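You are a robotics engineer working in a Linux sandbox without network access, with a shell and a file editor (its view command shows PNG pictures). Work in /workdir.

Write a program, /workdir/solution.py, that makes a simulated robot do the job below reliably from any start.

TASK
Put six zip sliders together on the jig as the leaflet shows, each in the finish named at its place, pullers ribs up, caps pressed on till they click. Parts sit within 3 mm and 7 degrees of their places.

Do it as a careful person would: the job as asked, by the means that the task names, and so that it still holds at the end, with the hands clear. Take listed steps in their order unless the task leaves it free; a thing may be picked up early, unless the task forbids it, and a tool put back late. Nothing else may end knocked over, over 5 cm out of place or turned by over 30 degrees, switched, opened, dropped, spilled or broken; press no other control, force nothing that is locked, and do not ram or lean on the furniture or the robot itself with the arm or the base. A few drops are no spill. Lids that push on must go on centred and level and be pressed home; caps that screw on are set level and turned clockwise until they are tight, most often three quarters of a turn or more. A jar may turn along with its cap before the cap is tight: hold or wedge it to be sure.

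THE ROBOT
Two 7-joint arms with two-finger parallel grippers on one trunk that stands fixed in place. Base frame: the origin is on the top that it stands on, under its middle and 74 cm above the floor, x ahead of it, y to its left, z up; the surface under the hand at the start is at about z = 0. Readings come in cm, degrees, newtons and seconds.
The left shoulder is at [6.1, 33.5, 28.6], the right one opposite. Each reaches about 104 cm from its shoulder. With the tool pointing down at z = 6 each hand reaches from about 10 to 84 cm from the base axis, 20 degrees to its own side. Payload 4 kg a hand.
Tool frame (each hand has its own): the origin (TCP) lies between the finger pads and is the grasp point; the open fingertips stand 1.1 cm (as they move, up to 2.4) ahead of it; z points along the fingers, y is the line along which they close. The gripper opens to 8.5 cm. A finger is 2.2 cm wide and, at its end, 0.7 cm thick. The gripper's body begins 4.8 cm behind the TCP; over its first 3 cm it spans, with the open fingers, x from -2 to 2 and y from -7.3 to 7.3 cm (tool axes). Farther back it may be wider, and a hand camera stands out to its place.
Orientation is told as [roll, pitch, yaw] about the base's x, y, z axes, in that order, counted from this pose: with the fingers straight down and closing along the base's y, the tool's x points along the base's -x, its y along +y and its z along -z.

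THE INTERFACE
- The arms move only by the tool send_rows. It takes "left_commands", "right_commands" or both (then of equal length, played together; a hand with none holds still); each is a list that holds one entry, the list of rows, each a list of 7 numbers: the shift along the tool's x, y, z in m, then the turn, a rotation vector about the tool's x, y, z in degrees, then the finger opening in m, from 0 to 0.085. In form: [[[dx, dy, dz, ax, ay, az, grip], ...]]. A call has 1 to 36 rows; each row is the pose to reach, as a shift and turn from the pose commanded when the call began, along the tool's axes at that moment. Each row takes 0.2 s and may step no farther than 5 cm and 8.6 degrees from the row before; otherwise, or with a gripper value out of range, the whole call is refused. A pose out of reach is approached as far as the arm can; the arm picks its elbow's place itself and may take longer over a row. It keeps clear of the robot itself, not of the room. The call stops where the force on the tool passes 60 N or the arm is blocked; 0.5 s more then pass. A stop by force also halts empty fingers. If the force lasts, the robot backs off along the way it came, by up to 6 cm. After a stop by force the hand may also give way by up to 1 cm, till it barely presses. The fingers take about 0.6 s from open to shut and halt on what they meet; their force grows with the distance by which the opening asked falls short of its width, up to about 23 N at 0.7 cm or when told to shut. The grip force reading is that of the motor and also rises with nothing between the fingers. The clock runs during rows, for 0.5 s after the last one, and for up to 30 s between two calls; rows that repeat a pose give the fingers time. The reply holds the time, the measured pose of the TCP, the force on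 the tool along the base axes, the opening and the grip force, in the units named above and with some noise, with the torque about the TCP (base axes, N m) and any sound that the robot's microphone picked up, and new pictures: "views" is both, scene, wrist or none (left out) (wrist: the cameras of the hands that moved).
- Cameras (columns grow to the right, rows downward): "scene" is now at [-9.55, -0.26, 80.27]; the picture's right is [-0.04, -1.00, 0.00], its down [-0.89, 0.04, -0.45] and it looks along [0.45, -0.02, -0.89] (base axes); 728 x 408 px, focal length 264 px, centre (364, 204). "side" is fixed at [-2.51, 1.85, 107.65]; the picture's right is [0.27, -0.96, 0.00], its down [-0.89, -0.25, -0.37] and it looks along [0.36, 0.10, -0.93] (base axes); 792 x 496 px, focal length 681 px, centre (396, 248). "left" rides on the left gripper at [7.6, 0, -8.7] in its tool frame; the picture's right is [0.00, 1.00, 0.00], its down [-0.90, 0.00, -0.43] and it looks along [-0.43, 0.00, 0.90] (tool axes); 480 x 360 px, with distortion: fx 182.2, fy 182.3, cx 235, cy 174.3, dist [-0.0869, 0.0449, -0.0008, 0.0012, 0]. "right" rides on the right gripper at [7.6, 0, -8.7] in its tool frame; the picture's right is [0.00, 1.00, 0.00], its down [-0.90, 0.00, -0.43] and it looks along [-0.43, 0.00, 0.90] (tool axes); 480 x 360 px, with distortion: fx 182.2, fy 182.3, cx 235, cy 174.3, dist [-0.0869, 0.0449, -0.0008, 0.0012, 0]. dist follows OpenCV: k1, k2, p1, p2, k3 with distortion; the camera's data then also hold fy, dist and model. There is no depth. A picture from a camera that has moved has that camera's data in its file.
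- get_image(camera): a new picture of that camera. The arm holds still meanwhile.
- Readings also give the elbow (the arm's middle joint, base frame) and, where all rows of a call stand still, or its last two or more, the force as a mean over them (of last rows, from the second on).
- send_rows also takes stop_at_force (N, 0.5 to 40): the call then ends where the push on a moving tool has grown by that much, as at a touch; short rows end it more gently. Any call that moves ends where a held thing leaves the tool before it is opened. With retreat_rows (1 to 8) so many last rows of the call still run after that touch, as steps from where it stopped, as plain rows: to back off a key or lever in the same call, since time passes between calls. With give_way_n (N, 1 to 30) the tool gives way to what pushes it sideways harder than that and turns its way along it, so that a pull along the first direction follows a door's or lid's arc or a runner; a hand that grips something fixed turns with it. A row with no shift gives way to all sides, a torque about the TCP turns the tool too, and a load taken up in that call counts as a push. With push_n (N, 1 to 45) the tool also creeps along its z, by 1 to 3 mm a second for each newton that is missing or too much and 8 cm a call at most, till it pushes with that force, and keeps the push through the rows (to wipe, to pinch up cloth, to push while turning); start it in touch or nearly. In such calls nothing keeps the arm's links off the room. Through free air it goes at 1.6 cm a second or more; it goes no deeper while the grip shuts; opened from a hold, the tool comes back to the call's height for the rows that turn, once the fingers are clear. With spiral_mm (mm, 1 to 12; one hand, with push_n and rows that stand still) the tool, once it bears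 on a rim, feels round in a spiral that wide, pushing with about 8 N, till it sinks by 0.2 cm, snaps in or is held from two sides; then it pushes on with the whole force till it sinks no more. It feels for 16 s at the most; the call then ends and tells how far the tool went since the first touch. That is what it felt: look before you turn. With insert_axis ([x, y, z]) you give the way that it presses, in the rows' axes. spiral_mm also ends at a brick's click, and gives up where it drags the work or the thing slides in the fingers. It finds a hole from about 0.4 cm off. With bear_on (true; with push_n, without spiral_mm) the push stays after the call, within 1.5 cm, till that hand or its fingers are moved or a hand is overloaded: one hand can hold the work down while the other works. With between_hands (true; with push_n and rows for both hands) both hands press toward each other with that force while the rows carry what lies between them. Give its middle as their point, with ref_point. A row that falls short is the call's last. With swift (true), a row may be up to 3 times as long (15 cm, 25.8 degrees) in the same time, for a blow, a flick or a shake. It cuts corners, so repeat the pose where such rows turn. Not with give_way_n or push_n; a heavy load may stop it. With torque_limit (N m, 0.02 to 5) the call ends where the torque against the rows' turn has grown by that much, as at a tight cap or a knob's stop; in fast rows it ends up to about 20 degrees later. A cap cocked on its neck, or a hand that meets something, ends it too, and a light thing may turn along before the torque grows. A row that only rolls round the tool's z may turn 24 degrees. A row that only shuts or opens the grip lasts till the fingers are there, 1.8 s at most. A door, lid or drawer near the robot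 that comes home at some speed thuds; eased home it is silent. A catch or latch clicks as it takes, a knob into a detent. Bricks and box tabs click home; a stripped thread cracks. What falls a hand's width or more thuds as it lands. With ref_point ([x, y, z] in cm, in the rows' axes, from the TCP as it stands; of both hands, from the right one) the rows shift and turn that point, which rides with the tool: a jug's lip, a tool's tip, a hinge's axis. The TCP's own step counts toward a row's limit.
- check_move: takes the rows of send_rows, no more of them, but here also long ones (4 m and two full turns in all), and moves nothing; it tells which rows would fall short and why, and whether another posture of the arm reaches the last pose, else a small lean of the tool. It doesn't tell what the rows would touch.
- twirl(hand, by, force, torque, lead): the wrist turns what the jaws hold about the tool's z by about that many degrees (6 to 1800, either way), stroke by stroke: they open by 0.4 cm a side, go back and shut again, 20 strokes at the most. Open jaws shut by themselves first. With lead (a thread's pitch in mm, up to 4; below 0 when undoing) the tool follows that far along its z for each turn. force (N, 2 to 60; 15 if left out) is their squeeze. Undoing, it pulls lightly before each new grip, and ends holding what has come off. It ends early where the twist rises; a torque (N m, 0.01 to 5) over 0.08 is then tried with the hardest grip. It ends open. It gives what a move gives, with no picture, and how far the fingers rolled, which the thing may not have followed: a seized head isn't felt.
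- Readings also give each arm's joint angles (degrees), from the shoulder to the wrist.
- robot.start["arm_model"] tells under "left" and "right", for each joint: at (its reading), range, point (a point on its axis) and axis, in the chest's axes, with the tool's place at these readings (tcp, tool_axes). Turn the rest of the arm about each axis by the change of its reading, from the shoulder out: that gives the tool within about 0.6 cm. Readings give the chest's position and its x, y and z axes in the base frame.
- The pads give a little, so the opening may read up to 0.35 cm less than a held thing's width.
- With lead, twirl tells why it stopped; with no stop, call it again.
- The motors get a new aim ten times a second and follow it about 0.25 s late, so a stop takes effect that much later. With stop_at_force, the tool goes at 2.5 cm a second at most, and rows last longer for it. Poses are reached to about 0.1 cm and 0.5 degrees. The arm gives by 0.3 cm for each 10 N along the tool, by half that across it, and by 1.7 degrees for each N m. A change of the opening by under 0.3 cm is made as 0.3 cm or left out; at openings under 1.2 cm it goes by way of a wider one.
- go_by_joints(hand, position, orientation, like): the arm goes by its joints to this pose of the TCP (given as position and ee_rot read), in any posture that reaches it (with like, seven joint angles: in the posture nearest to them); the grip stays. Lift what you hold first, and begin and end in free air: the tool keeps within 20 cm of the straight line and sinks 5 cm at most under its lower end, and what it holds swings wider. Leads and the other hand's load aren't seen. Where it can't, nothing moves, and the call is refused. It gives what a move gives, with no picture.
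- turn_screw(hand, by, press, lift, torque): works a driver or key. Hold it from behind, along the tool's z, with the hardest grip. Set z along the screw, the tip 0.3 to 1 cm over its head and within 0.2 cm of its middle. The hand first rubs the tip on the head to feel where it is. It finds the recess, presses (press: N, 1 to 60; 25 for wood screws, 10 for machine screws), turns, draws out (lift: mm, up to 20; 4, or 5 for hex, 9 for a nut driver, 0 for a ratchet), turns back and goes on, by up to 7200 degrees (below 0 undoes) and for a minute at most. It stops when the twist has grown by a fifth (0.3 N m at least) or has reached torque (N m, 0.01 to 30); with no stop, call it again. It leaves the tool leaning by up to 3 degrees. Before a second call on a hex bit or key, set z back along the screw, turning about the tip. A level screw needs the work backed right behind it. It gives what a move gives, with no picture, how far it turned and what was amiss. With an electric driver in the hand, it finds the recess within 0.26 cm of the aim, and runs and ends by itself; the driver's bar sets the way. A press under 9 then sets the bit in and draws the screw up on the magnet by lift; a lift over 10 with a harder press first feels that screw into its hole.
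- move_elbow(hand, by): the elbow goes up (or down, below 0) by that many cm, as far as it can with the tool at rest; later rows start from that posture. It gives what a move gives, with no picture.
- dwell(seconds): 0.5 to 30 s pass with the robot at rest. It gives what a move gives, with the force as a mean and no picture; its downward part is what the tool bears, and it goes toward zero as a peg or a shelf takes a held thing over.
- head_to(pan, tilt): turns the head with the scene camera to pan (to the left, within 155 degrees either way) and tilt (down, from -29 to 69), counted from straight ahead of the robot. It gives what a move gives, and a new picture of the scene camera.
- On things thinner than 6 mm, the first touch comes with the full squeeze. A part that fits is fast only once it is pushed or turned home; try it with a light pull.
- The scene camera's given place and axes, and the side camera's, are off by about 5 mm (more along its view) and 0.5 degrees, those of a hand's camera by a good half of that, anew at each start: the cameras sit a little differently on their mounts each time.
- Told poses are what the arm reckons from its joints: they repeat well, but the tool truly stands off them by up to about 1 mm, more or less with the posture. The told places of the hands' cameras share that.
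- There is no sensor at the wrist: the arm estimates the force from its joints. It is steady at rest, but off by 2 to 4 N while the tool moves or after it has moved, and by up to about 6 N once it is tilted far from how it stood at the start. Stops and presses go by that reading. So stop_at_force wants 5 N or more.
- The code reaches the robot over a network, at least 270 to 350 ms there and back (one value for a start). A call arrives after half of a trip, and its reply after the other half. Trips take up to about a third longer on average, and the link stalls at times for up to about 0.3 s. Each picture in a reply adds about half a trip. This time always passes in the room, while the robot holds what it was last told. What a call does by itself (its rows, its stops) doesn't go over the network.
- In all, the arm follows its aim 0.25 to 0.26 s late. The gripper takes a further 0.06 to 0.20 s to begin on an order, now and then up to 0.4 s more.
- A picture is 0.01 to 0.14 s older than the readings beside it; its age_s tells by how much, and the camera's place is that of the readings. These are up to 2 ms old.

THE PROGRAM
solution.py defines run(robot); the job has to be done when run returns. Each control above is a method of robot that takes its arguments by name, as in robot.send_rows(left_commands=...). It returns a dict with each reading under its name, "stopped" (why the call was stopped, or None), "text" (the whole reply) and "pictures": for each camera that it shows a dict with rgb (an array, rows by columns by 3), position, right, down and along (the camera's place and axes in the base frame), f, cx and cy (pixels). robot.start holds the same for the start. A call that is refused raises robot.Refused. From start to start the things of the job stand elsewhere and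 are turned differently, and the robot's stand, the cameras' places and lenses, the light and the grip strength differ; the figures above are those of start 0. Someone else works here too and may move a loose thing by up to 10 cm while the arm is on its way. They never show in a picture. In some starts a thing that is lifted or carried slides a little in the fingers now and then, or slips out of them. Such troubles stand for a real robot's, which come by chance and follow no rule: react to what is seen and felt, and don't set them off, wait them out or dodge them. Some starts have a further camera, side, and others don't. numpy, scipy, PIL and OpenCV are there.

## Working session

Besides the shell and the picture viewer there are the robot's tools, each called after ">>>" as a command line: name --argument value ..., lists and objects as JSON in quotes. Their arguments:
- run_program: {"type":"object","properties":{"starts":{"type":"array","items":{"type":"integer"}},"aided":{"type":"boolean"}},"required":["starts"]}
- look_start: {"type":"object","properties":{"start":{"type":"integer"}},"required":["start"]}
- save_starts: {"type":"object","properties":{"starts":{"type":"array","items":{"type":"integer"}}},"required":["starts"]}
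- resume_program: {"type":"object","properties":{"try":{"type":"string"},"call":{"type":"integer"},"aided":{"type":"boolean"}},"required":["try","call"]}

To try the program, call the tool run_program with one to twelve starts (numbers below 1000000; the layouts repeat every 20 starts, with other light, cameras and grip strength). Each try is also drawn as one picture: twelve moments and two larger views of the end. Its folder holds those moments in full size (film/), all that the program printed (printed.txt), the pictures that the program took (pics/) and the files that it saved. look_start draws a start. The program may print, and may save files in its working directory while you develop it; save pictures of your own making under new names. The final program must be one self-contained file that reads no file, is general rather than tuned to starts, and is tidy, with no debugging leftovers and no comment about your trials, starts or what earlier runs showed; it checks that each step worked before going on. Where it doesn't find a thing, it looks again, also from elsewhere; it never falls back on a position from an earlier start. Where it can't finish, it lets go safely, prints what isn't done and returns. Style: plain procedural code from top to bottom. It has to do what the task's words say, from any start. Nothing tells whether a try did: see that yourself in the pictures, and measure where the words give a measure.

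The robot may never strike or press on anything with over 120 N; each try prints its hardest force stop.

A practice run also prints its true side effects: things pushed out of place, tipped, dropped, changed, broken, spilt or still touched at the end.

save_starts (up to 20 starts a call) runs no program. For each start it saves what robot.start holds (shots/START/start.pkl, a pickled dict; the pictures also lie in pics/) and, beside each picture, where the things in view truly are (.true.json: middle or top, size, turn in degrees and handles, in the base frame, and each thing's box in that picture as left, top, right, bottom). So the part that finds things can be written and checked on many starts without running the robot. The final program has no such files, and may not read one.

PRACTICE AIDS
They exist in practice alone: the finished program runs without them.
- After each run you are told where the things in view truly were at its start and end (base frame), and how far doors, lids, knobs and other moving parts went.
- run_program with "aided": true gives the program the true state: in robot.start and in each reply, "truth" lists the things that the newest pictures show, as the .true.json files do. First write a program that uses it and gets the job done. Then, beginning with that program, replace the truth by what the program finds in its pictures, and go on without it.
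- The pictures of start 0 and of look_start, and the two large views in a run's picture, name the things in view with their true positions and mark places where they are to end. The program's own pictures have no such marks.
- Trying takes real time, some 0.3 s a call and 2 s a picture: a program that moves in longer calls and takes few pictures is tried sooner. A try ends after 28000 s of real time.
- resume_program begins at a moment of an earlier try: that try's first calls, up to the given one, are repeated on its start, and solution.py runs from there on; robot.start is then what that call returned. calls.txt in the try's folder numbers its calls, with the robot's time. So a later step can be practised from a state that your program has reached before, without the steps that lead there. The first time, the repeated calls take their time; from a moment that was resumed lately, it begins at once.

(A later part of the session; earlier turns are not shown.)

```bash
cd /workdir; for s in 0 1 2 5 8 10; do echo "=== $s"; sed -n '/^pullers/,$p' runs/040_start$s/dev.txt | cut -c1-220; done | head -330
```

```text
=== 0
pullers 6
  check 0.03 [0.59]
  shut c55 [44.87, 6.3, 4.12] F [-2.1, 2.7, -0.8] w 1.72 
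== STACK black on gold [44.48, 0.94, 1.91] [-0.43, -0.04, 0.84]
lost black puller [44.5, 0.9, 1.9]
  examine p38 [42.3, 0.9] black puller [44.12, 0.94, 2.15] y-0 t0 flat s8.0 tr2.2 [0.55, 0.59, 0.62] [-0.0, -1.0, 'ribs', 1.5] 
  PUSH left 104.0 [-1.8  0.  -0. ]
  again p41 [44.1, 0.9] black puller [44.02, 0.96, 2.15] y0 t0 flat s7.1 tr1.6 [0.44, 0.53, 0.51] [-0.0, -0.8, 'ribs', 2.4] 
  PUSH left 103.8 [-1.7 -0.   0. ]
  again p44 [44.0, 1.0] black puller [44.03, 0.95, 2.15] y0 t0 flat s7.2 tr1.6 [0.47, 0.51, 0.52] [-0.0, -0.8, 'ribs', 2.4] 
PLAN t203 c71 2 black puller [44.03, 0.95, 2.15] y0 t0 left w3.2 o4.8 cost 22.9 lean 20 stop [44.61, 6.26, 1.98] y0 t0
  check 0.08 [0.56]
  shut c75 [43.37, 1.07, 4.39] F [0.3, 1.3, 1.7] w 1.72 
  !! call 78 left [43.87, 6.54, 4.43] aim [43.9, 6.5, 4.0] stopped in row 3 (left hand): the force on the tool changed by as much []
  put down c78 [43.87, 6.54, 4.43] F [-1.8, 0.4, -0.3] w 1.72 
  again p48 [44.5, 6.3] black puller [44.1, 6.5, 2.0] y-31 t0 flat s7.0 tr1.9 [0.56, 0.52, 0.55] [-0.0, -0.8, 'ribs', 2.3] 
  check 0.02 [0.76]
  shut c88 [44.98, 16.69, 4.21] F [-1.3, 1.2, -0.5] w 1.68 
== STACK silver on gold [44.49, 11.22, 1.88] [-0.14, -0.17, -5.46]
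lost silver puller [44.5, 11.2, 1.9]
  examine p55 [42.3, 11.5] silver puller [44.34, 11.17, 2.13] y-8 t0 flat s12.0 tr2.8 [0.82, 0.81, 0.84] [0.0, 0.4, 'ribs', 4.6] 
  PUSH right 4.1 [-2.   0.3 -0. ]
  felt 0.05 c102 [44.36, 11.27, 4.7] F [-0.4, 0.1, 5.9] w 0.0 
  at start c105 [49.08, 10.57, 4.45] F [0.2, 0.2, 1.3] w 0.0 
  pushed c106 [46.36, 10.81, 4.55] F [0.5, 0.3, 1.7] w 0.0 
  again p58 [42.3, 11.5] silver puller [42.27, 11.41, 2.16] y-8 t0 flat s10.0 tr2.4 [0.66, 0.69, 0.73] [0.0, 0.5, 'ribs', 1.9] 
PLAN t322 c111 2 silver puller [42.27, 11.41, 2.16] y-8 t0 right w1.7 o3.3 cost 13.3 lean 15 stop [44.57, 16.66, 2.31] y0 t12
  check 0.05 [0.7]
  shut c115 [40.67, 11.64, 4.34] F [-0.2, 1.0, 0.7] w 1.72 
  put down c118 [42.6, 16.66, 4.29] F [-1.2, 0.0, 4.5] w 1.72 
  again p62 [44.6, 16.7] silver puller [44.69, 16.67, 2.04] y1 t0 flat s10.2 tr2.3 [0.68, 0.5, 0.67] [0.0, 0.4, 'ribs', 2.8] 
  check 0.12 [0.7]
  shut c128 [44.61, 16.68, 4.15] F [0.3, 0.6, 1.9] w 1.68 
== STACK silver on gold [44.49, 11.22, 1.88] [0.08, -0.17, -0.63]
lost silver puller [44.5, 11.2, 1.9]
  examine p69 [42.3, 11.3] silver puller [44.53, 11.13, 2.13] y-3 t0 flat s11.6 tr2.8 [0.8, 0.78, 0.82] [0.0, 0.4, 'ribs', 2.8] 
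  PUSH right 4.4 [ 2.2 -0.1  0. ]
  felt 0.04 c143 [44.63, 11.21, 4.69] F [0.1, 1.2, 6.0] w 0.0 
  at start c146 [39.7, 11.36, 4.55] F [-0.3, 0.6, 3.0] w 0.0 
  pushed c147 [42.61, 11.27, 4.4] F [-0.8, 0.8, 1.6] w 0.0 
  again p72 [46.7, 11.0] silver puller [49.42, 10.85, 1.47] y-2 t18 LEAN s6.0 tr1.4 [0.58, 0.64, 0.69] [0.1, 0.2, 'ribs', 2.5] 
PLAN t440 c152 2 silver puller [49.42, 10.85, 1.47] y-2 t18 right w1.7 o3.3 cost 15.7 lean 3 stop [44.57, 16.66, 2.37] y0 t12
  check 0.1 [0.72]
  shut c156 [48.92, 10.86, 3.55] F [0.3, 0.1, 1.8] w 1.72 
  put down c159 [43.87, 16.68, 4.54] F [-2.2, 0.7, 4.1] w 1.72 
  again p76 [44.6, 16.7] silver puller [44.49, 16.69, 2.17] y-0 t3 LEAN s6.8 tr1.6 [0.65, 0.74, 0.71] [0.0, 0.4, 'ribs', 3.9] 
END t 484.4 calls 164 pictures 77 cpu 84 MB 374
Not done: the gold puller at place 1 from the left.
Not done: the gold cap at place 1 from the left.
Not done: the black puller at place 2 from the left.
Not done: the black cap at place 2 from the left.
Not done: the silver puller at place 3 from the left.
Not done: the silver cap at place 3 from the left.
Not done: the black puller at place 4 from the left.
Not done: the black cap at place 4 from the left.
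Not done: the silver puller at place 5 from the left.
Not done: the silver cap at place 5 from the left.
Not done: the gold puller at place 6 from the left.
Not done: the gold cap at place 6 from the left.
=== 1
pullers 6
  check 0.05 [0.67]
  shut c54 [39.64, 6.15, 4.16] F [-0.3, -0.6, 0.6] w 1.73 
== STACK gold on black [39.52, 1.21, 1.89] [-0.23, -0.26, 3.63]
lost gold puller [39.5, 1.2, 1.9]
  examine p38 [39.5, 1.2] gold puller [39.28, 1.01, 2.14] y5 t0 flat s8.8 tr2.1 [0.69, 0.66, 0.67] [1.5, -0.2, 'ribs', 3.0] 
  PUSH left 4.4 [-1.9 -0.2  0. ]
  felt 0.00 c67 [39.24, 1.06, 4.66] F [-0.6, 1.9, 5.3] w 0.0 
  at start c70 [44.12, 1.46, 4.56] F [-0.3, 0.1, 0.8] w 0.0 
  pushed c71 [41.5, 1.16, 4.46] F [0.9, 1.1, 0.4] w 0.0 
  elbow left [3.9, 62.4, -69.8, 93.5, 61.8, 70.0, 87.7] [43.0, 31.41, 48.6]
  !! call 74 left [43.94, 1.37, 7.64] aim [43.9, 1.4, 7.7] None ['left hand out of reach, approached as far as the arm can: row 1']
  elbow now [27.7, 41.9, -18.9, 94.3, 16.9, 46.5, 121.8] [31.0, 20.5, 60.01]
  again p41 [37.3, 0.9] gold puller [37.42, 0.89, 2.15] y4 t0 flat s8.7 tr2.1 [0.57, 0.64, 0.67] [1.5, -0.1, 'ribs', 3.2] 
PLAN t212 c77 2 gold puller [37.42, 0.89, 2.15] y4 t0 left w1.7 o3.3 cost 13.5 lean 15 stop [39.65, 6.39, 2.31] y0 t12
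  check 0.09 [0.75]
  shut c81 [35.07, 0.71, 4.27] F [-0.6, 1.1, 1.3] w 1.73 
  put down c84 [36.91, 6.36, 3.87] F [-0.5, 0.1, 2.0] w 1.73 
  again p45 [39.7, 6.4] gold puller [39.7, 6.35, 1.89] y-0 t0 flat s8.6 tr2.1 [0.65, 0.67, 0.64] [1.5, -0.2, 'ribs', 3.7] 
  check 0.05 [0.64]
  shut c94 [39.88, 6.31, 4.14] F [-0.2, 1.3, 1.7] w 1.73 
== STACK gold on silver [39.48, 11.64, 1.88] [-0.75, -0.27, 6.87]
lost gold puller [39.5, 11.6, 1.9]
  examine p52 [41.3, 11.6] gold puller [38.85, 11.36, 2.14] y8 t0 flat s7.2 tr1.7 [0.6, 0.63, 0.54] [1.4, -0.1, 'ribs', 4.7] 
  PUSH right 4.1 [-1.5 -0.2  0. ]
  felt 0.02 c108 [38.83, 11.42, 4.68] F [-1.6, -1.7, 6.5] w 0.0 
  at start c111 [43.56, 12.13, 4.5] F [0.8, 0.1, 2.2] w 0.0 
  pushed c112 [41.43, 11.77, 4.47] F [0.1, -0.5, 0.7] w 0.0 
  again p55 [37.3, 11.1] gold puller [37.34, 11.09, 1.96] y9 t0 flat s8.1 tr1.9 [0.66, 0.52, 0.68] [1.3, -0.3, 'ribs', 3.9] 
PLAN t323 c117 2 gold puller [37.34, 11.09, 1.96] y9 t0 right w1.7 o3.3 cost 13.1 lean 15 stop [39.65, 6.39, 2.31] y0 t12
  check 0.12 [0.65]
  shut c121 [35.65, 10.9, 4.09] F [0.1, 0.1, 2.3] w 1.73 
  put down c124 [37.59, 6.33, 4.27] F [0.3, -1.8, 6.2] w 1.73 
  again p59 [39.7, 6.3] gold puller [39.55, 6.28, 1.91] y-2 t0 flat s7.8 tr1.9 [0.59, 0.65, 0.58] [1.4, -0.2, 'ribs', 4.6] 
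  check 0.11 [0.61]
  shut c134 [39.74, 6.27, 4.18] F [0.4, -1.6, 2.1] w 1.68 
== STACK gold on black [39.52, 1.21, 1.89] [-0.23, -0.2, -2.72]
lost gold puller [39.5, 1.2, 1.9]
  examine p66 [37.3, 11.6] None
  examine p69 [39.5, 1.2] gold puller [39.31, 1.06, 2.15] y-2 t0 flat s8.4 tr2.0 [0.71, 0.59, 0.62] [1.4, -0.0, 'ribs', 3.9] 
  PUSH right 4.5 [-2.   0.1  0. ]
  felt 0.01 c152 [39.35, 1.12, 4.68] F [-1.2, -1.0, 4.4] w 0.0 
  at start c155 [44.18, 0.86, 4.44] F [-1.4, -0.1, 2.6] w 0.0 
  pushed c156 [41.31, 1.0, 4.47] F [-0.3, 0.0, 2.2] w 0.0 
  again p72 [37.3, 1.1] gold puller [37.22, 1.1, 1.95] y-1 t14 LEAN s7.3 tr1.7 [0.67, 0.64, 0.63] [1.3, -0.1, 'ribs', 2.7] 
PLAN t466 c161 2 gold puller [37.22, 1.1, 1.95] y-1 t14 right w1.7 o3.3 cost 14.6 lean 6 stop [39.65, 6.39, 2.31] y0 t12
  check 0.04 [0.71]
  shut c165 [35.15, 1.45, 3.86] F [-0.3, 1.5, 3.0] w 1.73 
  put down c168 [37.54, 6.39, 4.27] F [-1.9, 0.1, 2.0] w 1.73 
  again p76 [39.6, 6.4] gold puller [39.64, 6.44, 1.91] y-0 t0 flat s7.4 tr1.8 [0.56, 0.65, 0.55] [1.4, -0.2, 'ribs', 3.4] 
END t 505.9 calls 173 pictures 77 cpu 78 MB 352
Not done: the gold puller at place 1 from the left.
Not done: the gold cap at place 1 from the left.
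Not done: the black puller at place 2 from the left.
Not done: the black cap at place 2 from the left.
Not done: the silver puller at place 3 from the left.
Not done: the silver cap at place 3 from the left.
Not done: the black puller at place 4 from the left.
Not done: the black cap at place 4 from the left.
Not done: the silver puller at place 5 from the left.
Not done: the silver cap at place 5 from the left.
Not done: the gold puller at place 6 from the left.
Not done: the gold cap at place 6 from the left.
=== 2
pullers 6
  check 0.07 [0.68]
  shut c55 [44.86, -9.19, 3.99] F [-0.7, -0.4, -0.7] w 1.68 
== STACK gold on black [44.5, -3.84, 1.9] [0.38, -0.15, 5.01]
lost gold puller [44.5, -3.8, 1.9]
  elbow left [13.2, 65.7, -57.2, 68.3, 38.5, 76.7, 110.1] [43.3, 25.1, 46.4]
  !! call 60 left [45.91, -3.86, 7.34] aim [45.9, -3.9, 7.4] None ['left hand out of reach, approached as far as the arm can: row 1']
  elbow now [32.9, 53.1, -7.9, 69.6, -4.6, 68.6, 138.2] [34.5, 15.19, 53.91]
  examine p38 [44.5, -3.8] gold puller [44.84, -3.95, 2.17] y5 t0 flat s5.8 tr1.4 [0.58, 0.54, 0.49] [1.3, -0.1, 'ribs', 4.1] 
  PUSH left 4.7 [ 1.9  0.2 -0. ]
  felt 0.00 c68 [44.92, -4.0, 4.69] F [-1.2, -0.3, 2.8] w 0.0 
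  at start c71 [40.08, -4.46, 4.49] F [-0.4, -0.1, 0.1] w 0.0 
  pushed c72 [42.61, -4.17, 4.53] F [-1.3, -1.5, -1.1] w 0.0 
  again p41 [46.7, -3.8] gold puller [46.65, -3.98, 1.96] y7 t0 flat s5.8 tr1.4 [0.55, 0.5, 0.57] [1.4, -0.1, 'ribs', 3.5] 
PLAN t238 c77 2 gold puller [46.65, -3.98, 1.96] y7 t0 left w1.7 o3.3 cost 13.1 lean 15 stop [44.68, -9.08, 1.98] y0 t0
  check 0.1 [0.59]
  shut c81 [48.3, -3.77, 4.14] F [-1.0, -0.9, -0.4] w 1.72 
  put down c84 [46.42, -9.05, 4.31] F [-0.8, -0.5, 5.7] w 1.68 
  again p45 [44.7, -9.1] gold puller [44.73, -9.05, 1.89] y-1 t0 flat s6.6 tr1.6 [0.6, 0.59, 0.6] [1.5, -0.1, 'ribs', 4.3] 
  check 0.01 [0.65]
  shut c94 [44.4, 1.12, 4.41] F [-0.1, 0.0, -1.6] w 1.68 
== STACK gold on black [44.5, -3.84, 1.9] [0.77, -0.23, -0.76]
lost gold puller [44.5, -3.8, 1.9]
  examine p52 [44.5, -3.8] gold puller [45.2, -4.05, 2.16] y0 t0 flat s6.3 tr1.5 [0.65, 0.54, 0.57] [1.6, -0.2, 'ribs', 4.7] 
  PUSH left 4.8 [ 1.5  0.  -0. ]
  felt -0.01 c107 [45.24, -4.11, 4.67] F [-1.4, -0.6, 3.8] w 0.0 
  at start c110 [40.43, -4.04, 4.48] F [-0.1, 0.5, 0.0] w 0.0 
  pushed c111 [42.56, -4.1, 4.49] F [-0.2, -0.2, -1.3] w 0.0 
  again p55 [46.7, -4.0] gold puller [46.59, -4.17, 1.95] y1 t0 flat s5.7 tr1.4 [0.56, 0.48, 0.54] [1.4, -0.1, 'ribs', 3.9] 
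PLAN t351 c116 2 gold puller [46.59, -4.17, 1.95] y1 t0 left w1.7 o3.3 cost 16.1 lean 15 stop [44.66, 1.32, 1.98] y0 t0
  check 0.11 [0.6]
  shut c120 [48.31, -4.15, 4.08] F [1.3, -0.9, -0.1] w 1.72 
  put down c123 [46.36, 1.38, 4.29] F [-0.4, 1.0, 4.3] w 1.72 
  again p59 [44.6, 1.4] gold puller [44.63, 1.44, 1.97] y-1 t0 flat s6.8 tr1.6 [0.54, 0.62, 0.51] [1.5, -0.1, 'ribs', 3.6] 
  check 0.31 [0.16]
  again p63 [44.5, -3.8] None
lost black puller [44.5, -3.8, 1.9]
  examine p69 [44.5, -3.8] None
  examine p69 [47.1, -3.8] None
  examine p69 [46.3, -2.0] gold puller [44.19, 1.37, 2.22] y179 t0 flat s3.1 tr0.7 [0.32, 0.5, 0.36] [1.1, 0.1, 'ribs', 5.2] 
  examine p69 [44.5, -1.2] gold puller [44.61, 1.37, 2.22] y179 t0 flat s3.8 tr0.9 [0.41, 0.49, 0.43] [1.1, 0.1, 'ribs', 5.4] 
  examine p69 [42.7, -2.0] gold puller [44.6, 1.37, 2.22] y179 t0 flat s3.8 tr0.9 [0.4, 0.5, 0.43] [1.1, 0.1, 'ribs', 5.4] 
  examine p69 [41.9, -3.8] None
  examine p69 [42.7, -5.7] None
  examine p69 [44.5, -6.4] None
  examine p69 [46.3, -5.7] None
  elbow left [38.6, 24.7, 69.0, 137.9, -37.7, 39.4, -20.8] [20.7, 22.4, 66.6]
  !! call 142 left [30.95, 39.04, 11.04] aim [30.9, 39.0, 11.0] None ['left hand out of reach, approached as far as the arm can: row 1']
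  elbow now [16.0, 15.7, 36.3, 137.3, -17.8, 31.4, -45.6] [17.52, 30.39, 69.0]
Stopped early: RuntimeError('would search')
END t 500.0 calls 151 pictures 80 cpu 193 MB 421
Not done: the gold puller at place 1 from the left.
Not done: the gold cap at place 1 from the left.
Not done: the black puller at place 2 from the left.
Not done: the black cap at place 2 from the left.
Not done: the silver puller at place 3 from the left.
Not done: the silver cap at place 3 from the left.
Not done: the black puller at place 4 from the left.
Not done: the black cap at place 4 from the left.
Not done: the silver puller at place 5 from the left.
Not done: the silver cap at place 5 from the left.
Not done: the gold puller at place 6 from the left.
Not done: the gold cap at place 6 from the left.
=== 5
pullers 6
  check 0.02 [0.64]
  shut c55 [39.85, 16.13, 4.18] F [0.7, 0.1, 1.9] w 1.66 
== STACK gold on black [39.5, 11.2, 1.9] [-0.25, -0.06, 1.87]
lost gold puller [39.5, 11.2, 1.9]
  examine p38 [39.5, 11.2] gold puller [39.29, 11.13, 2.15] y2 t0 flat s8.2 tr2.0 [0.65, 0.66, 0.66] [1.6, -0.1, 'ribs', 4.0] 
  PUSH right 4.3 [-2.  -0.1  0. ]
  felt 0.02 c69 [39.36, 11.12, 4.69] F [0.6, -1.3, 3.6] w 0.0 
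  at start c72 [44.07, 11.3, 4.45] F [-0.6, 0.0, -0.2] w 0.0 
  pushed c73 [41.44, 11.19, 4.56] F [1.5, -0.2, 0.0] w 0.0 
  again p41 [37.3, 11.0] gold puller [37.33, 11.04, 2.15] y2 t0 flat s6.7 tr1.6 [0.57, 0.55, 0.52] [1.4, -0.2, 'ribs', 2.8] 
PLAN t213 c78 2 gold puller [37.33, 11.04, 2.15] y2 t0 right w1.7 o3.3 cost 13.3 lean 15 stop [39.68, 16.31, 2.31] y0 t12
  check 0.07 [0.63]
  shut c82 [35.68, 10.97, 4.36] F [0.7, -0.3, 1.5] w 1.73 
  put down c85 [37.66, 16.31, 4.33] F [-1.0, -2.0, 5.4] w 1.73 
  again p45 [39.7, 16.3] gold puller [39.76, 16.31, 2.09] y2 t3 LEAN s7.5 tr1.8 [0.68, 0.61, 0.61] [1.4, -0.2, 'ribs', 3.1] 
  check 0.07 [0.7]
  shut c96 [39.9, 5.85, 4.08] F [-2.1, -0.4, 3.4] w 1.66 
== STACK gold on black [39.5, 11.2, 1.9] [-0.61, -0.12, 11.76]
lost gold puller [39.5, 11.2, 1.9]
  examine p52 [41.2, 11.3] gold puller [38.92, 11.02, 2.09] y-168 t19 LEAN s4.8 tr1.1 [0.5, 0.55, 0.56] [1.5, -0.1, 'ribs', 4.5] 
PLAN t299 c106 2 gold puller [38.92, 11.02, 2.09] y-168 t19 right w6.0 o7.6 cost 19.5 lean 15 stop [39.69, 5.91, 1.98] y0 t0
  check 0.07 [0.29]
  again p56 [38.9, 11.0] gold puller [38.97, 11.02, 2.08] y11 t8 LEAN s4.7 tr1.1 [0.49, 0.58, 0.41] [1.4, -0.2, 'ribs', 3.4] 
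PLAN t340 c113 2 gold puller [38.97, 11.02, 2.08] y11 t8 right w6.0 o7.6 cost 16.6 lean 10 stop [39.69, 5.91, 1.98] y0 t0
  check 0.51 [0.7]
  shut c117 [38.74, 10.61, 4.32] F [-1.4, -1.0, 6.1] w 0.0 
  again p60 [39.0, 11.0] None
lost gold puller [39.0, 11.0, 2.1]
  examine p66 [45.8, 11.3] gold puller [43.17, 11.63, 1.41] y2 t18 LEAN s7.5 tr1.8 [0.69, 0.68, 0.59] [1.7, -0.3, 'ribs', 3.6] 
GONE
  check 0.05 [0.76]
  shut c134 [40.0, 0.89, 4.15] F [-0.8, -0.4, 4.0] w 1.66 
== STACK silver on black [39.5, 11.2, 1.9] [-0.17, 0.1, -2.56]
lost silver puller [39.5, 11.2, 1.9]
  examine p73 [35.8, 11.3] silver puller [37.86, 11.37, 1.8] y0 t17 LEAN s8.6 tr2.1 [0.72, 0.8, 0.62] [0.1, 0.6, 'ribs', 5.9] 
PLAN t446 c144 2 silver puller [37.86, 11.37, 1.8] y0 t17 left w1.7 o3.3 cost 16.0 lean 2 stop [39.69, 5.91, 2.31] y0 t12
  check 0.11 [0.71]
  shut c148 [38.69, 11.38, 4.67] F [-0.3, 0.4, 0.6] w 1.66 
  put down c151 [40.74, 5.97, 5.07] F [-1.8, -0.5, 1.3] w 1.66 
  again p77 [39.7, 6.0] silver puller [39.78, 5.85, 1.88] y0 t0 flat s12.5 tr3.0 [0.71, 0.69, 0.77] [0.1, 0.5, 'ribs', 3.7] 
END t 484.8 calls 156 pictures 78 cpu 99 MB 403
Not done: the gold puller at place 1 from the left.
Not done: the gold cap at place 1 from the left.
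Not done: the black puller at place 2 from the left.
Not done: the black cap at place 2 from the left.
Not done: the silver puller at place 3 from the left.
Not done: the silver cap at place 3 from the left.
Not done: the black puller at place 4 from the left.
Not done: the black cap at place 4 from the left.
Not done: the silver puller at place 5 from the left.
Not done: the silver cap at place 5 from the left.
Not done: the gold puller at place 6 from the left.
Not done: the gold cap at place 6 from the left.
=== 8
pullers 6
  check 0.02 [0.62]
  shut c54 [39.96, -14.61, 4.18] F [-1.4, 0.4, 1.7] w 1.66 
== STACK black on silver [39.5, -9.1, 1.87] [-0.3, -0.13, 3.08]
lost black puller [39.5, -9.1, 1.9]
  examine p38 [39.5, -9.1] black puller [39.2, -9.23, 2.08] y6 t0 flat s10.5 tr2.9 [0.76, 0.74, 0.62] [-0.0, -0.9, 'ribs', 2.2] 
  PUSH left 3.9 [-1.9 -0.2  0. ]
  felt -0.01 c67 [39.2, -9.28, 4.59] F [-1.5, -0.1, 5.3] w 0.0 
  at start c70 [43.99, -8.74, 4.44] F [-0.1, -0.3, 0.6] w 0.0 
  pushed c71 [41.4, -8.98, 4.41] F [1.3, -1.6, 0.1] w 0.0 
  again p41 [37.3, -9.4] black puller [37.32, -9.38, 2.1] y6 t0 flat s11.3 tr3.0 [0.76, 0.75, 0.67] [-0.1, -0.8, 'ribs', 4.4] 
PLAN t205 c76 2 black puller [37.32, -9.38, 2.1] y6 t0 left w1.7 o3.3 cost 13.4 lean 15 stop [39.72, -14.44, 1.98] y0 t0
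  check 0.07 [0.75]
  shut c80 [35.04, -9.59, 4.2] F [0.3, -1.7, 1.9] w 1.66 
  put down c83 [37.44, -14.45, 4.21] F [1.3, -1.2, 2.8] w 1.66 
  again p45 [39.7, -14.4] black puller [39.74, -14.45, 1.98] y-0 t0 flat s11.0 tr2.8 [0.63, 0.71, 0.73] [-0.0, -0.9, 'ribs', 2.0] 
  check 0.1 [0.73]
  shut c93 [39.36, 6.16, 4.41] F [0.2, -0.1, 1.6] w 1.66 
== STACK gold on black [39.47, 1.19, 1.9] [-0.54, -0.04, 7.53]
lost gold puller [39.5, 1.2, 1.9]
  examine p52 [39.5, 1.2] gold puller [38.93, 1.1, 2.14] y8 t0 flat s9.8 tr2.3 [0.72, 0.7, 0.7] [1.5, -0.2, 'ribs', 3.1] 
  PUSH left 4.0 [-1.6 -0.2  0. ]
  felt -0.05 c106 [38.91, 1.1, 4.61] F [-2.1, 1.8, 5.4] w 0.0 
  at start c109 [43.68, 1.78, 4.4] F [-1.7, -0.8, 0.9] w 0.0 
  pushed c110 [41.42, 1.39, 4.37] F [0.6, 0.5, -0.4] w 0.0 
  elbow left [8.4, 53.9, -55.9, 94.7, 51.1, 60.1, 91.2] [39.5, 28.89, 53.78]
  !! call 113 left [43.67, 1.74, 7.56] aim [43.7, 1.8, 7.5] None ['left hand out of reach, approached as far as the arm can: row 1']
  elbow now [29.2, 41.2, -16.7, 95.5, 16.0, 45.5, 119.0] [30.29, 20.01, 60.41]
  again p55 [37.3, 0.9] gold puller [37.29, 0.94, 2.16] y7 t0 flat s8.9 tr2.1 [0.67, 0.62, 0.63] [1.4, -0.1, 'ribs', 3.6] 
PLAN t312 c116 2 gold puller [37.29, 0.94, 2.16] y7 t0 left w1.7 o3.3 cost 13.2 lean 15 stop [39.68, 6.36, 2.31] y0 t12
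  check 0.07 [0.71]
  shut c120 [35.65, 0.75, 4.29] F [-0.3, 0.2, 1.9] w 1.66 
  put down c123 [37.66, 6.31, 4.21] F [-1.2, -0.8, 6.5] w 1.66 
  again p59 [39.7, 6.3] gold puller [39.68, 6.25, 1.91] y-1 t0 flat s8.8 tr2.1 [0.68, 0.7, 0.59] [1.4, -0.2, 'ribs', 3.2] 
  check 0.08 [0.11]
  again p63 [39.5, -9.1] None
lost silver puller [39.5, -9.1, 1.9]
  examine p69 [39.5, -9.1] None
  examine p69 [42.1, -9.1] None
  examine p69 [41.3, -7.3] gold puller [39.3, -4.27, 2.17] y-177 t14 LEAN s3.7 tr0.9 [0.38, 0.42, 0.55] [1.1, 0.1, 'ribs', 4.4] 
  examine p69 [39.5, -6.5] gold puller [39.39, -4.17, 2.11] y179 t15 LEAN s4.0 tr1.0 [0.43, 0.5, 0.52] [1.1, 0.1, 'ribs', 4.5] 
  examine p69 [37.7, -7.3] None
  examine p69 [36.9, -9.1] None
  examine p69 [37.7, -10.9] None
  examine p69 [39.5, -11.7] black puller [39.76, -14.43, 2.21] y180 t0 flat s7.1 tr2.0 [0.6, 0.63, 0.53] [-0.1, -1.0, 'ribs', 5.4] 
  examine p69 [41.3, -10.9] None
  elbow left [31.5, 19.8, 57.3, 138.1, -30.5, 34.5, -30.1] [18.99, 26.01, 68.01]
  !! call 142 left [31.05, 39.05, 10.94] aim [31.0, 39.0, 11.0] None ['left hand out of reach, approached as far as the arm can: row 1']
  elbow now [-4.1, 14.1, 11.7, 137.0, -6.0, 29.0, -59.3] [16.31, 34.32, 69.41]
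Stopped early: RuntimeError('would search')
END t 450.3 calls 151 pictures 80 cpu 142 MB 420
Not done: the gold puller at place 1 from the left.
Not done: the gold cap at place 1 from the left.
Not done: the black puller at place 2 from the left.
Not done: the black cap at place 2 from the left.
Not done: the silver puller at place 3 from the left.
Not done: the silver cap at place 3 from the left.
Not done: the black puller at place 4 from the left.
Not done: the black cap at place 4 from the left.
Not done: the silver puller at place 5 from the left.
Not done: the silver cap at place 5 from the left.
Not done: the gold puller at place 6 from the left.
Not done: the gold cap at place 6 from the left.
=== 10
pullers 6
  check 0.07 [0.71]
  shut c56 [44.41, -24.58, 4.2] F [1.3, 0.6, 1.0] w 1.68 
== STACK black on silver [44.49, -19.14, 1.9] [0.04, -0.05, -1.0]
lost black puller [44.5, -19.1, 1.9]
  examine p38 [44.5, -19.1] black puller [44.61, -19.18, 2.14] y1 t0 flat s8.4 tr2.2 [0.59, 0.59, 0.59] [-0.0, -0.9, 'ribs', 2.1] 
  PUSH left 4.2 [2.1 0.  0. ]
  felt 0.04 c69 [44.64, -19.19, 4.7] F [1.0, 0.8, 4.2] w 0.0 
  at start c72 [39.85, -19.26, 4.45] F [-0.5, 1.5, 0.1] w 0.0 
  pushed c73 [42.6, -19.25, 4.45] F [-1.2, 1.1, -0.6] w 0.0 
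  again p41 [46.7, -19.1] black puller [46.7, -19.06, 2.14] y1 t0 flat s9.2 tr2.4 [0.6, 0.67, 0.64] [-0.0, -0.9, 'ribs', 1.8] 
PLAN t216 c78 2 black puller [46.7, -19.06, 2.14] y1 t0 left w1.7 o3.3 cost 13.3 lean 15 stop [44.5, -24.52, 1.98] y-0 t0
  check 0.05 [0.7]
  shut c82 [48.4, -19.07, 4.33] F [-0.7, 0.8, -0.3] w 1.68 
  put down c85 [46.26, -24.55, 4.27] F [1.7, 0.9, -0.7] w 1.68 
  again p45 [44.6, -24.5] black puller [44.48, -24.49, 2.03] y0 t5 LEAN s7.6 tr2.1 [0.59, 0.69, 0.6] [-0.0, -1.0, 'ribs', 2.6] 
  check 0.05 [0.68]
  shut c95 [44.95, -3.89, 4.47] F [0.7, 0.6, -0.1] w 1.68 
== STACK gold on black [44.47, -8.83, 1.89] [-0.43, -0.35, 3.29]
lost gold puller [44.5, -8.8, 1.9]
  examine p52 [44.5, -8.8] gold puller [44.07, -9.2, 2.15] y4 t0 flat s7.8 tr1.8 [0.67, 0.62, 0.65] [1.4, -0.2, 'ribs', 5.1] 
  PUSH left 4.0 [-1.8 -0.1  0. ]
```

```bash
cd /workdir && cat src/g_plan.py
```

```text
# ---------------------------------------------------------------- choosing grips

FACES = {"body": [(1, 1.72, box_corners(np.linspace(0.4, 1.65, 6), [0], np.linspace(0.05, 1.05, 6))),
                  (0, 3.4, box_corners([0], np.linspace(-0.65, 0.65, 6), np.linspace(0.05, 1.05, 6)))],
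         "cap": [(1, 0.88, box_corners(np.linspace(-0.95, 0.95, 8), [0], np.linspace(0.1, 0.7, 5))),
                 (0, 2.06, box_corners([0], np.linspace(-0.36, 0.36, 5), np.linspace(0.1, 0.7, 5)))]}
BODY_BULGE = box_corners((-1.2, -0.8, -0.4, 0.0, 0.2), [0], (0.1, 0.5, 1.0))
END_PITCHES = (-42, -36, -28, -15, 15, 35, 50, 62, 68)
TIPPING = {"body": (48, 100), "puller": (40, 40), "cap": (28, 112)}  # let go at less tilt, a part falls upright, or on its side


def finger_points(opening, held_width):
    """Points on the hand's lower side, as the fingers go from an opening to a width."""
    points = []
    for gap in np.linspace(held_width + 0.35, opening, 3):
        points.append(box_corners(np.linspace(-1.1, 1.1, 8), gap / 2 + np.array([0.02, 0.4, 0.8]), [tip_depth(gap)]))
    tip, half = tip_depth(opening), opening / 2
    points += [box_corners((-1.1, 1.1), (half, half + 0.8), tip - np.array([0.4, 0.8, 1.3, 2.0, 3.0])),
               box_corners((-0.8, 0, 0.8), [half + 1.1], [tip - 0.7]), box_corners((-0.9, 0, 0.9), [half + 1.7], [tip - 2.0]),
               box_corners((-1.6, 0, 1.6), [half + 3.4], [tip - 3.5]), box_corners((-2.1, 2.1), (1, 3, 5, 7.4), [-4.8]),
               box_corners((-4.0, 4.0), (1, 3), (-7.0, -9.5)), box_corners([9.5], [2.0], (-7.5, -10.0))]
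    points = np.vstack(points)
    return np.vstack([points, points * (1, -1, 1)])


def obstacles(job, but):
    """Height maps of all but one part: with a tight margin round each thing, with a wide one, and of the parts alone."""
    others = [part for part in job.parts if part is not but]
    tight, wide = (cv2.dilate(height_map(job, others), cv2.getStructuringElement(cv2.MORPH_ELLIPSE, (size, size))) for size in (3, 9))
    return SimpleNamespace(tight=tight, wide=wide, parts=heap(job, np.full_like(tight, -9), blocks_of(others)))


def headroom(job, height, poses, points):
    points = apply_all(poses, points)
    return (points[..., 2] - height[cells_of(job, points)]).min(1)


def on_pad_corner(point, yaw, pitch, held_width):
    """The tool pose that puts the lower corner of the pads at a point."""
    axes = hand_at((0, 0, 0), yaw, pitch)[:3, :3]
    return frame(point - axes @ (math.copysign(1.1, -pitch), 0, tip_depth(held_width)), axes)


def grip_of(grip, held_width, cost, least=None, fits=False, pinch=False):
    """A tool pose in a part's frame, with the width that it spans and the least that the fingers may shut to.

    fits: the part can be fitted in this grip. pinch: the fingertips have to bear on the ground.
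    """
    return SimpleNamespace(grip=grip, width=held_width, cost=cost, least=least or held_width - 0.4, fits=fits, pinch=pinch)


def fitting_grips(kind):
    """Grips that leave room to fit a part on the jig."""
    if kind == "body":
        return [grip_of(hand_at((1.5, 0, 2.58), yaw), 1.72, 0.0, fits=True) for yaw in (180, 0)]
    if kind == "cap":
        return [grip_of(hand_at((0, 0, 2.61), yaw), 0.88, 0.0, fits=True) for yaw in (180, 0)]
    return [grip_of(on_pad_corner(np.array([x, 0, -depth]), yaw, side * pitch, 1.7), 1.7, cost + 0.85 - x, fits=True)
            for yaw, side in ((180, -1), (0, 1)) for x in (0.85, 0.3)
            for pitch, depth, cost in ((15, 0.35, 0.0), (15, 0.2, 2.0), (15, 0.0, 4.0), (10, 0.2, 5.0), (10, 0.0, 7.0))]


def pinching_grips():
    """Grips on the thin sides or ends of a puller that lies on the ground."""
    grips = [grip_of(hand_at((x, 0, 0.12 + tip_depth(1.7)), yaw), 1.7, 12 + abs(x), fits=x == 0, pinch=True)
             for yaw in (180, 0) for x in (0, -0.6, 0.6, -1.2, 1.2, -1.9, 1.9)]
    for yaw in (90, -90):
        grips += [grip_of(hand_at((0, y, 0.12 + tip_depth(6.0)), yaw), 6.0, 13 + abs(y), pinch=True) for y in (-0.6, -0.3, 0, 0.3, 0.6)]
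        grips += [grip_of(on_pad_corner(np.array([0, 0.45 * np.sign(yaw * pitch), 0.12]), yaw, pitch, 6.0), 6.0, 17, pinch=True) for pitch in (-14, 14)]
    return grips


def puller_grips():
    """Grips with a corner of the pads on the sides or the ends of a puller that stands proud of the ground."""
    grips = []
    for (depth, cost), yaw in product(((0.65, 0.0), (0.35, 0.5), (0.2, 2.5), (0.0, 4.5)), (0, 90, 180, 270)):
        on_ends = yaw % 180 == 90
        for pitch, x in product(END_PITCHES, [0]) if on_ends else product((-15, 15), np.arange(-2.4, 2.0, 0.7)):
            slope, held_width = math.tan(math.radians(abs(pitch))), 6.0 if on_ends else 1.7
            off_centre = min((depth + 0.14) * (1 / slope - slope) / 2, 0.5)
            corner = turn(z=yaw) @ (np.sign(pitch) * off_centre, 0, -depth) + (x, 0, 0)
            grips.append(grip_of(on_pad_corner(corner, yaw, pitch, held_width), held_width, 2 + cost + abs(x) / 2 + on_ends))
    return grips


def carrying_grips(part):
    """Grips across the flat faces of a body or a cap, at any pitch."""
    grips = []
    for (axis, held_width, face), sign in product(FACES[part.kind], (1, -1)):
        closing, up = sign * np.eye(3)[axis], part.pose[2, :3]
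        if abs(closing @ up) > 0.7:
            continue
        down = unit(closing * (closing @ up) - up)
        for pitch in range(-40, 41, 10):
            ahead = turn(*(closing * pitch)) @ down
            axes = np.column_stack([np.cross(closing, ahead), closing, ahead])
            for shift, depth in product(np.arange(-1.2, 1.3, 0.3), np.arange(-0.1, 0.8, 0.15)):
                grip = frame(face.mean(0) + axes @ (shift, 0, depth - tip_depth(held_width)), axes)
                covered = [(np.abs(x) < 1.05) & (z < tip_depth(held_width) - 0.05)
                           for x, _, z in (undo(grip, face).T, undo(grip, BODY_BULGE).T)]
                share = covered[0].mean()
                if share > 0.25 and not (part.kind == "body" and axis == 1 and covered[1].any()):
                    grips.append(grip_of(grip, held_width, 7 * (1 - share) + 30 * max(0.45 - share, 0) + 0.4 * abs(shift) + 0.5 * (axis == 0)))
    return grips


def loose_grips(part):
    """Grips from any side on whatever of a part stands out; it turns in the fingers as they shut."""
    shape, grips = SHAPES[part.kind], []
    for yaw, (pitch, roll) in product(range(0, 360, 15), ((0, 0), (20, 0), (-20, 0), (35, 0), (-35, 0), (-42, 0), (0, 17), (0, -17))):
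        axes = part.pose[:3, :3].T @ hand_at((0, 0, 0), yaw, pitch)[:3, :3] @ turn(x=roll)
        x, y, z = ((shape.points - shape.middle) @ axes).T
        askew = min(angle_between(np.abs(axes[:, 1]), axis) for axis in np.eye(3))
        for shift, depth in product(np.linspace(-0.7, 0.7, 5) * x.max(), (0.25, 0.45, 0.7, 1.1)):
            beside = np.abs(x - shift) < 1.1
            tip = z[beside].min() + depth
            between = beside & (z < tip)
            span = math.ceil(np.ptp(y[between]) / 0.25) * 0.25
            if between.mean() > 0.15 and 0.8 < span < 3.9:
                middle = (shift, (y[between].min() + y[between].max()) / 2, tip - tip_depth(span))
                grips.append(grip_of(frame(shape.middle + axes @ middle, axes), span, 6 + askew / 8 + abs(shift) + 2 / depth, 0.7))
    return grips


def ways_to_take(job, part, grips, maps):
    """Those of the grips that the fingers have room for, each with a pose, an opening and a cost."""
    ways = []
    for held_width in {grip.width for grip in grips}:
        group = [grip for grip in grips if grip.width == held_width]
        aligned = part.pose @ np.array([grip.grip for grip in group])
        openings = held_width + np.array([1.6, 1.1, 0.65])
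        for skew in (0,) if part.flat or group[0].least == 0.7 else (0, 12, -12, 24, -24):
            poses = aligned @ frame((0, 0, 2.0), turn(x=skew)) @ frame((0, 0, -2.0))
            failures = sum((np.abs(poses - failed) < (0.3, 0.3, 0.3, 1.2)).all((1, 2)) for failed in job.failed_grips)
            extra = 6.0 * failures + abs(skew) / 5
            if part.kind == "puller":
                pressed = np.array([shifted(pose, z=-0.45 * grip.pinch) for pose, grip in zip(poses, group)])
                extra = extra + 100 * (headroom(job, maps.parts, pressed, finger_points(held_width - 0.4, held_width - 0.75)) < 0)
            costs = []
            for opening, cost in zip(openings, (0.0, 0.7, 2.5)):
                points = finger_points(opening, held_width)
                tight, wide = (np.minimum(headroom(job, height, poses, points), headroom(job, height, poses, points - (0, 0, 1.0)))
                               for height in (maps.tight, maps.wide))
                costs.append(cost + 100 * (tight < 0.08) + 3.0 * (wide < 0.05) + extra)
            for grip, pose, options in zip(group, poses, np.transpose(costs)):
                if options.min() < 100:
                    ways.append(SimpleNamespace(**{**vars(grip), "pose": pose, "opening": openings[options.argmin()], "cost": grip.cost + options.min()}))
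    return ways


def in_lane(place, part):
    """Whether a body stands before its holder, or on it, so that it can be slid home."""
    x, y, z = undo(place.holder, part.pose[:3, 3])
    return part.flat and -7.2 < x < -1 and abs(y) < 0.8 and abs(z) < 0.3 and angle_between(part.pose[:3, 0], place.holder[:3, 0]) < 20


def way_to_set_down(job, hand, part, way, place, maps):
    """The best pose in which to let go of a part for a new grip, and its cost."""
    shape = SHAPES[part.kind]
    if part.kind == "puller":
        spots = np.vstack([apply(job.board, [(RACK_X, y, 0) for y in np.arange(-13, 13.1, 2.6)]),
                           apply(job.jig, [(-5.8, y, 0) for y in (-12, -6, 0, 6, 12)])])
    else:
        spots = apply(job.jig, [(LANE_X, y, 0) for y in np.arange(-14, 14.1, 2.8)])
    spot_costs = np.minimum(apart(spots.T, place.holder[:3, 3]) - 5.5, 20) / 6
    if part.kind == "body":
        spot_costs += 4 * (spot_costs > 0.05)
    if part.kind == "puller":
        spot_costs = 5.0 * (np.arange(len(spots)) > 10) + apart(spots.T, middle_of(part)) / 8
    if part.kind != "body":
        spot_costs += sum(3 * (apart(spots.T, stop) < 1.5) for stop in part.stops)
    for other in job.parts:
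        if other is not part and not other.seated:
            spot_costs += 100 * (apart(spots.T, middle_of(other)) < 4.2)
    upright = np.degrees(np.arctan2(way.grip[2, 0], -way.grip[2, 2]))
    pitches = {float(np.clip(upright + np.clip(-upright, -by, by), -30, 65)) for by in (0, 12, 24, 36)} | {np.clip(upright, -30, 55)}
    if part.ribs == "down":
        pitches |= {pitch for pitch in END_PITCHES if abs(pitch - upright) > 102}
    turns = np.array([hand_at((0, 0, 0), heading(job.jig[:, 0]) + yaw, pitch) for pitch in pitches for yaw in range(0, 360, 30)])
    poses = np.tile(turns, (len(spots), 1, 1))
    body = undo(way.grip, shape.points[::4])
    poses[:, :3, 3] = np.repeat(spots, len(turns), axis=0) - apply_all(poses, undo(way.grip, shape.middle)[None])[:, 0]
    gaps = headroom(job, job.ground, poses, body)
    lifts = np.maximum(0.04 - gaps, 0.08 - headroom(job, maps.wide, poses, finger_points(way.width + 1.0, way.width)))
    if part.kind == "puller":
        lifts = np.where(lifts + gaps < 0.5, 0.04 - gaps, lifts)
    poses[:, 2, 3] += lifts
    lying = poses @ np.linalg.inv(way.grip)
    tilts = np.degrees(np.arccos(np.clip(lying[:, 2, 2], -1, 1)))
    yaws = wrap(heading(lying[:, :3, 0].T) - heading(job.jig[:, 0]))
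    yaws = np.abs(wrap(2 * yaws) / 2 if part.kind == "cap" else yaws)
    to_turn = (tilts[:, None] > TIPPING[part.kind]).sum(1)
    if part.ribs == "down":
        to_turn, tilts = 0, np.where(tilts > 102, 2 * np.maximum(120 - tilts, 0), 300 + 2 * tilts)
    off_ends = shape.middle + [(side * (shape.size[0] / 2 + gap), y, z) for side in (-1, 1) for gap in (0.5, 1.3) for y, z in COMPASS]
    cramped = (maps.wide[cells_of(job, apply_all(lying, off_ends))] > PLATE_TOP + 0.1).any(1)
    costs = np.repeat(spot_costs, len(turns)) + strain(job, hand, poses) + 6 * (lifts + gaps) + tilts / 10 + 100 * (headroom(job, maps.tight, poses, body) < -0.1)
    costs += np.where(to_turn, 22 * to_turn + 20 * np.abs(lying[:, 2, 0]) + 12 * cramped, yaws / 45 + 3 * (yaws > 10))
    return poses[costs.argmin()], costs.min()


def best_way(job, part, place, ways, maps):
    """The cheapest of these ways to take a part, with the hand for it and any stop at which to set the part down."""
    best = None
    for hand in HANDS if ways else ():
        poses = np.array([way.pose for way in ways])
        costs = np.maximum(strain(job, hand, poses), strain(job, hand, poses @ frame((0, 0, -3.5))))
        costs += [way.cost + 1.0 * (hand != part.hand) for way in ways]
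        for index in np.argsort(costs + [6 * (not way.fits) for way in ways])[:150]:
            way, cost = ways[index], costs[index]
            if cost > (100 if best is None else best.cost - 6 * (not way.fits)):
                continue
            stop, onward = None, 100
            if way.fits:
                onward = strain(job, hand, (seat_of(place, part.kind) @ way.grip)[None])[0]
            if onward >= 100:
                stop, onward = way_to_set_down(job, hand, part, way, place, maps)
                onward += 6
            if cost + onward < (100 if best is None else best.cost):
                best = SimpleNamespace(**{**vars(way), "hand": hand, "stop": stop, "cost": cost + onward})
    return best


def plan_grip(job, part, place, may_fit=True):
    """The best way to take a part: to fit it at its place at once, or else to set it down for a better grip."""
    maps = obstacles(job, part)
    grips = fitting_grips(part.kind) + (puller_grips() + pinching_grips() if part.kind == "puller" else carrying_grips(part))
    ways = ways_to_take(job, part, grips, maps)
    if part.kind == "body":
        on_tongue = undo(place.holder, part.pose[:3, 3])[0] > -4.1
        may_fit &= in_lane(place, part) and (on_tongue or not part.regrip)
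    else:
        may_fit &= (part.ribs == "up" if part.kind == "puller" else part.flat) and not part.regrip
    for way in ways:
        way.fits &= may_fit
    plan = best_way(job, part, place, ways, maps)
    if plan is None or plan.cost > 35 + 30 * (part.pose[2, 2] < -0.5 or part.ribs == "down") or part.misses > 1:
        plan = best_way(job, part, place, ways + ways_to_take(job, part, loose_grips(part), maps), maps)
    points = apply(part.pose, SHAPES[part.kind].points)
    if plan is not None and (maps.parts[cells_of(job, points)] > points[:, 2].max() + 0.15).mean() > 0.1:
        plan.cost += 25
    return plan
```

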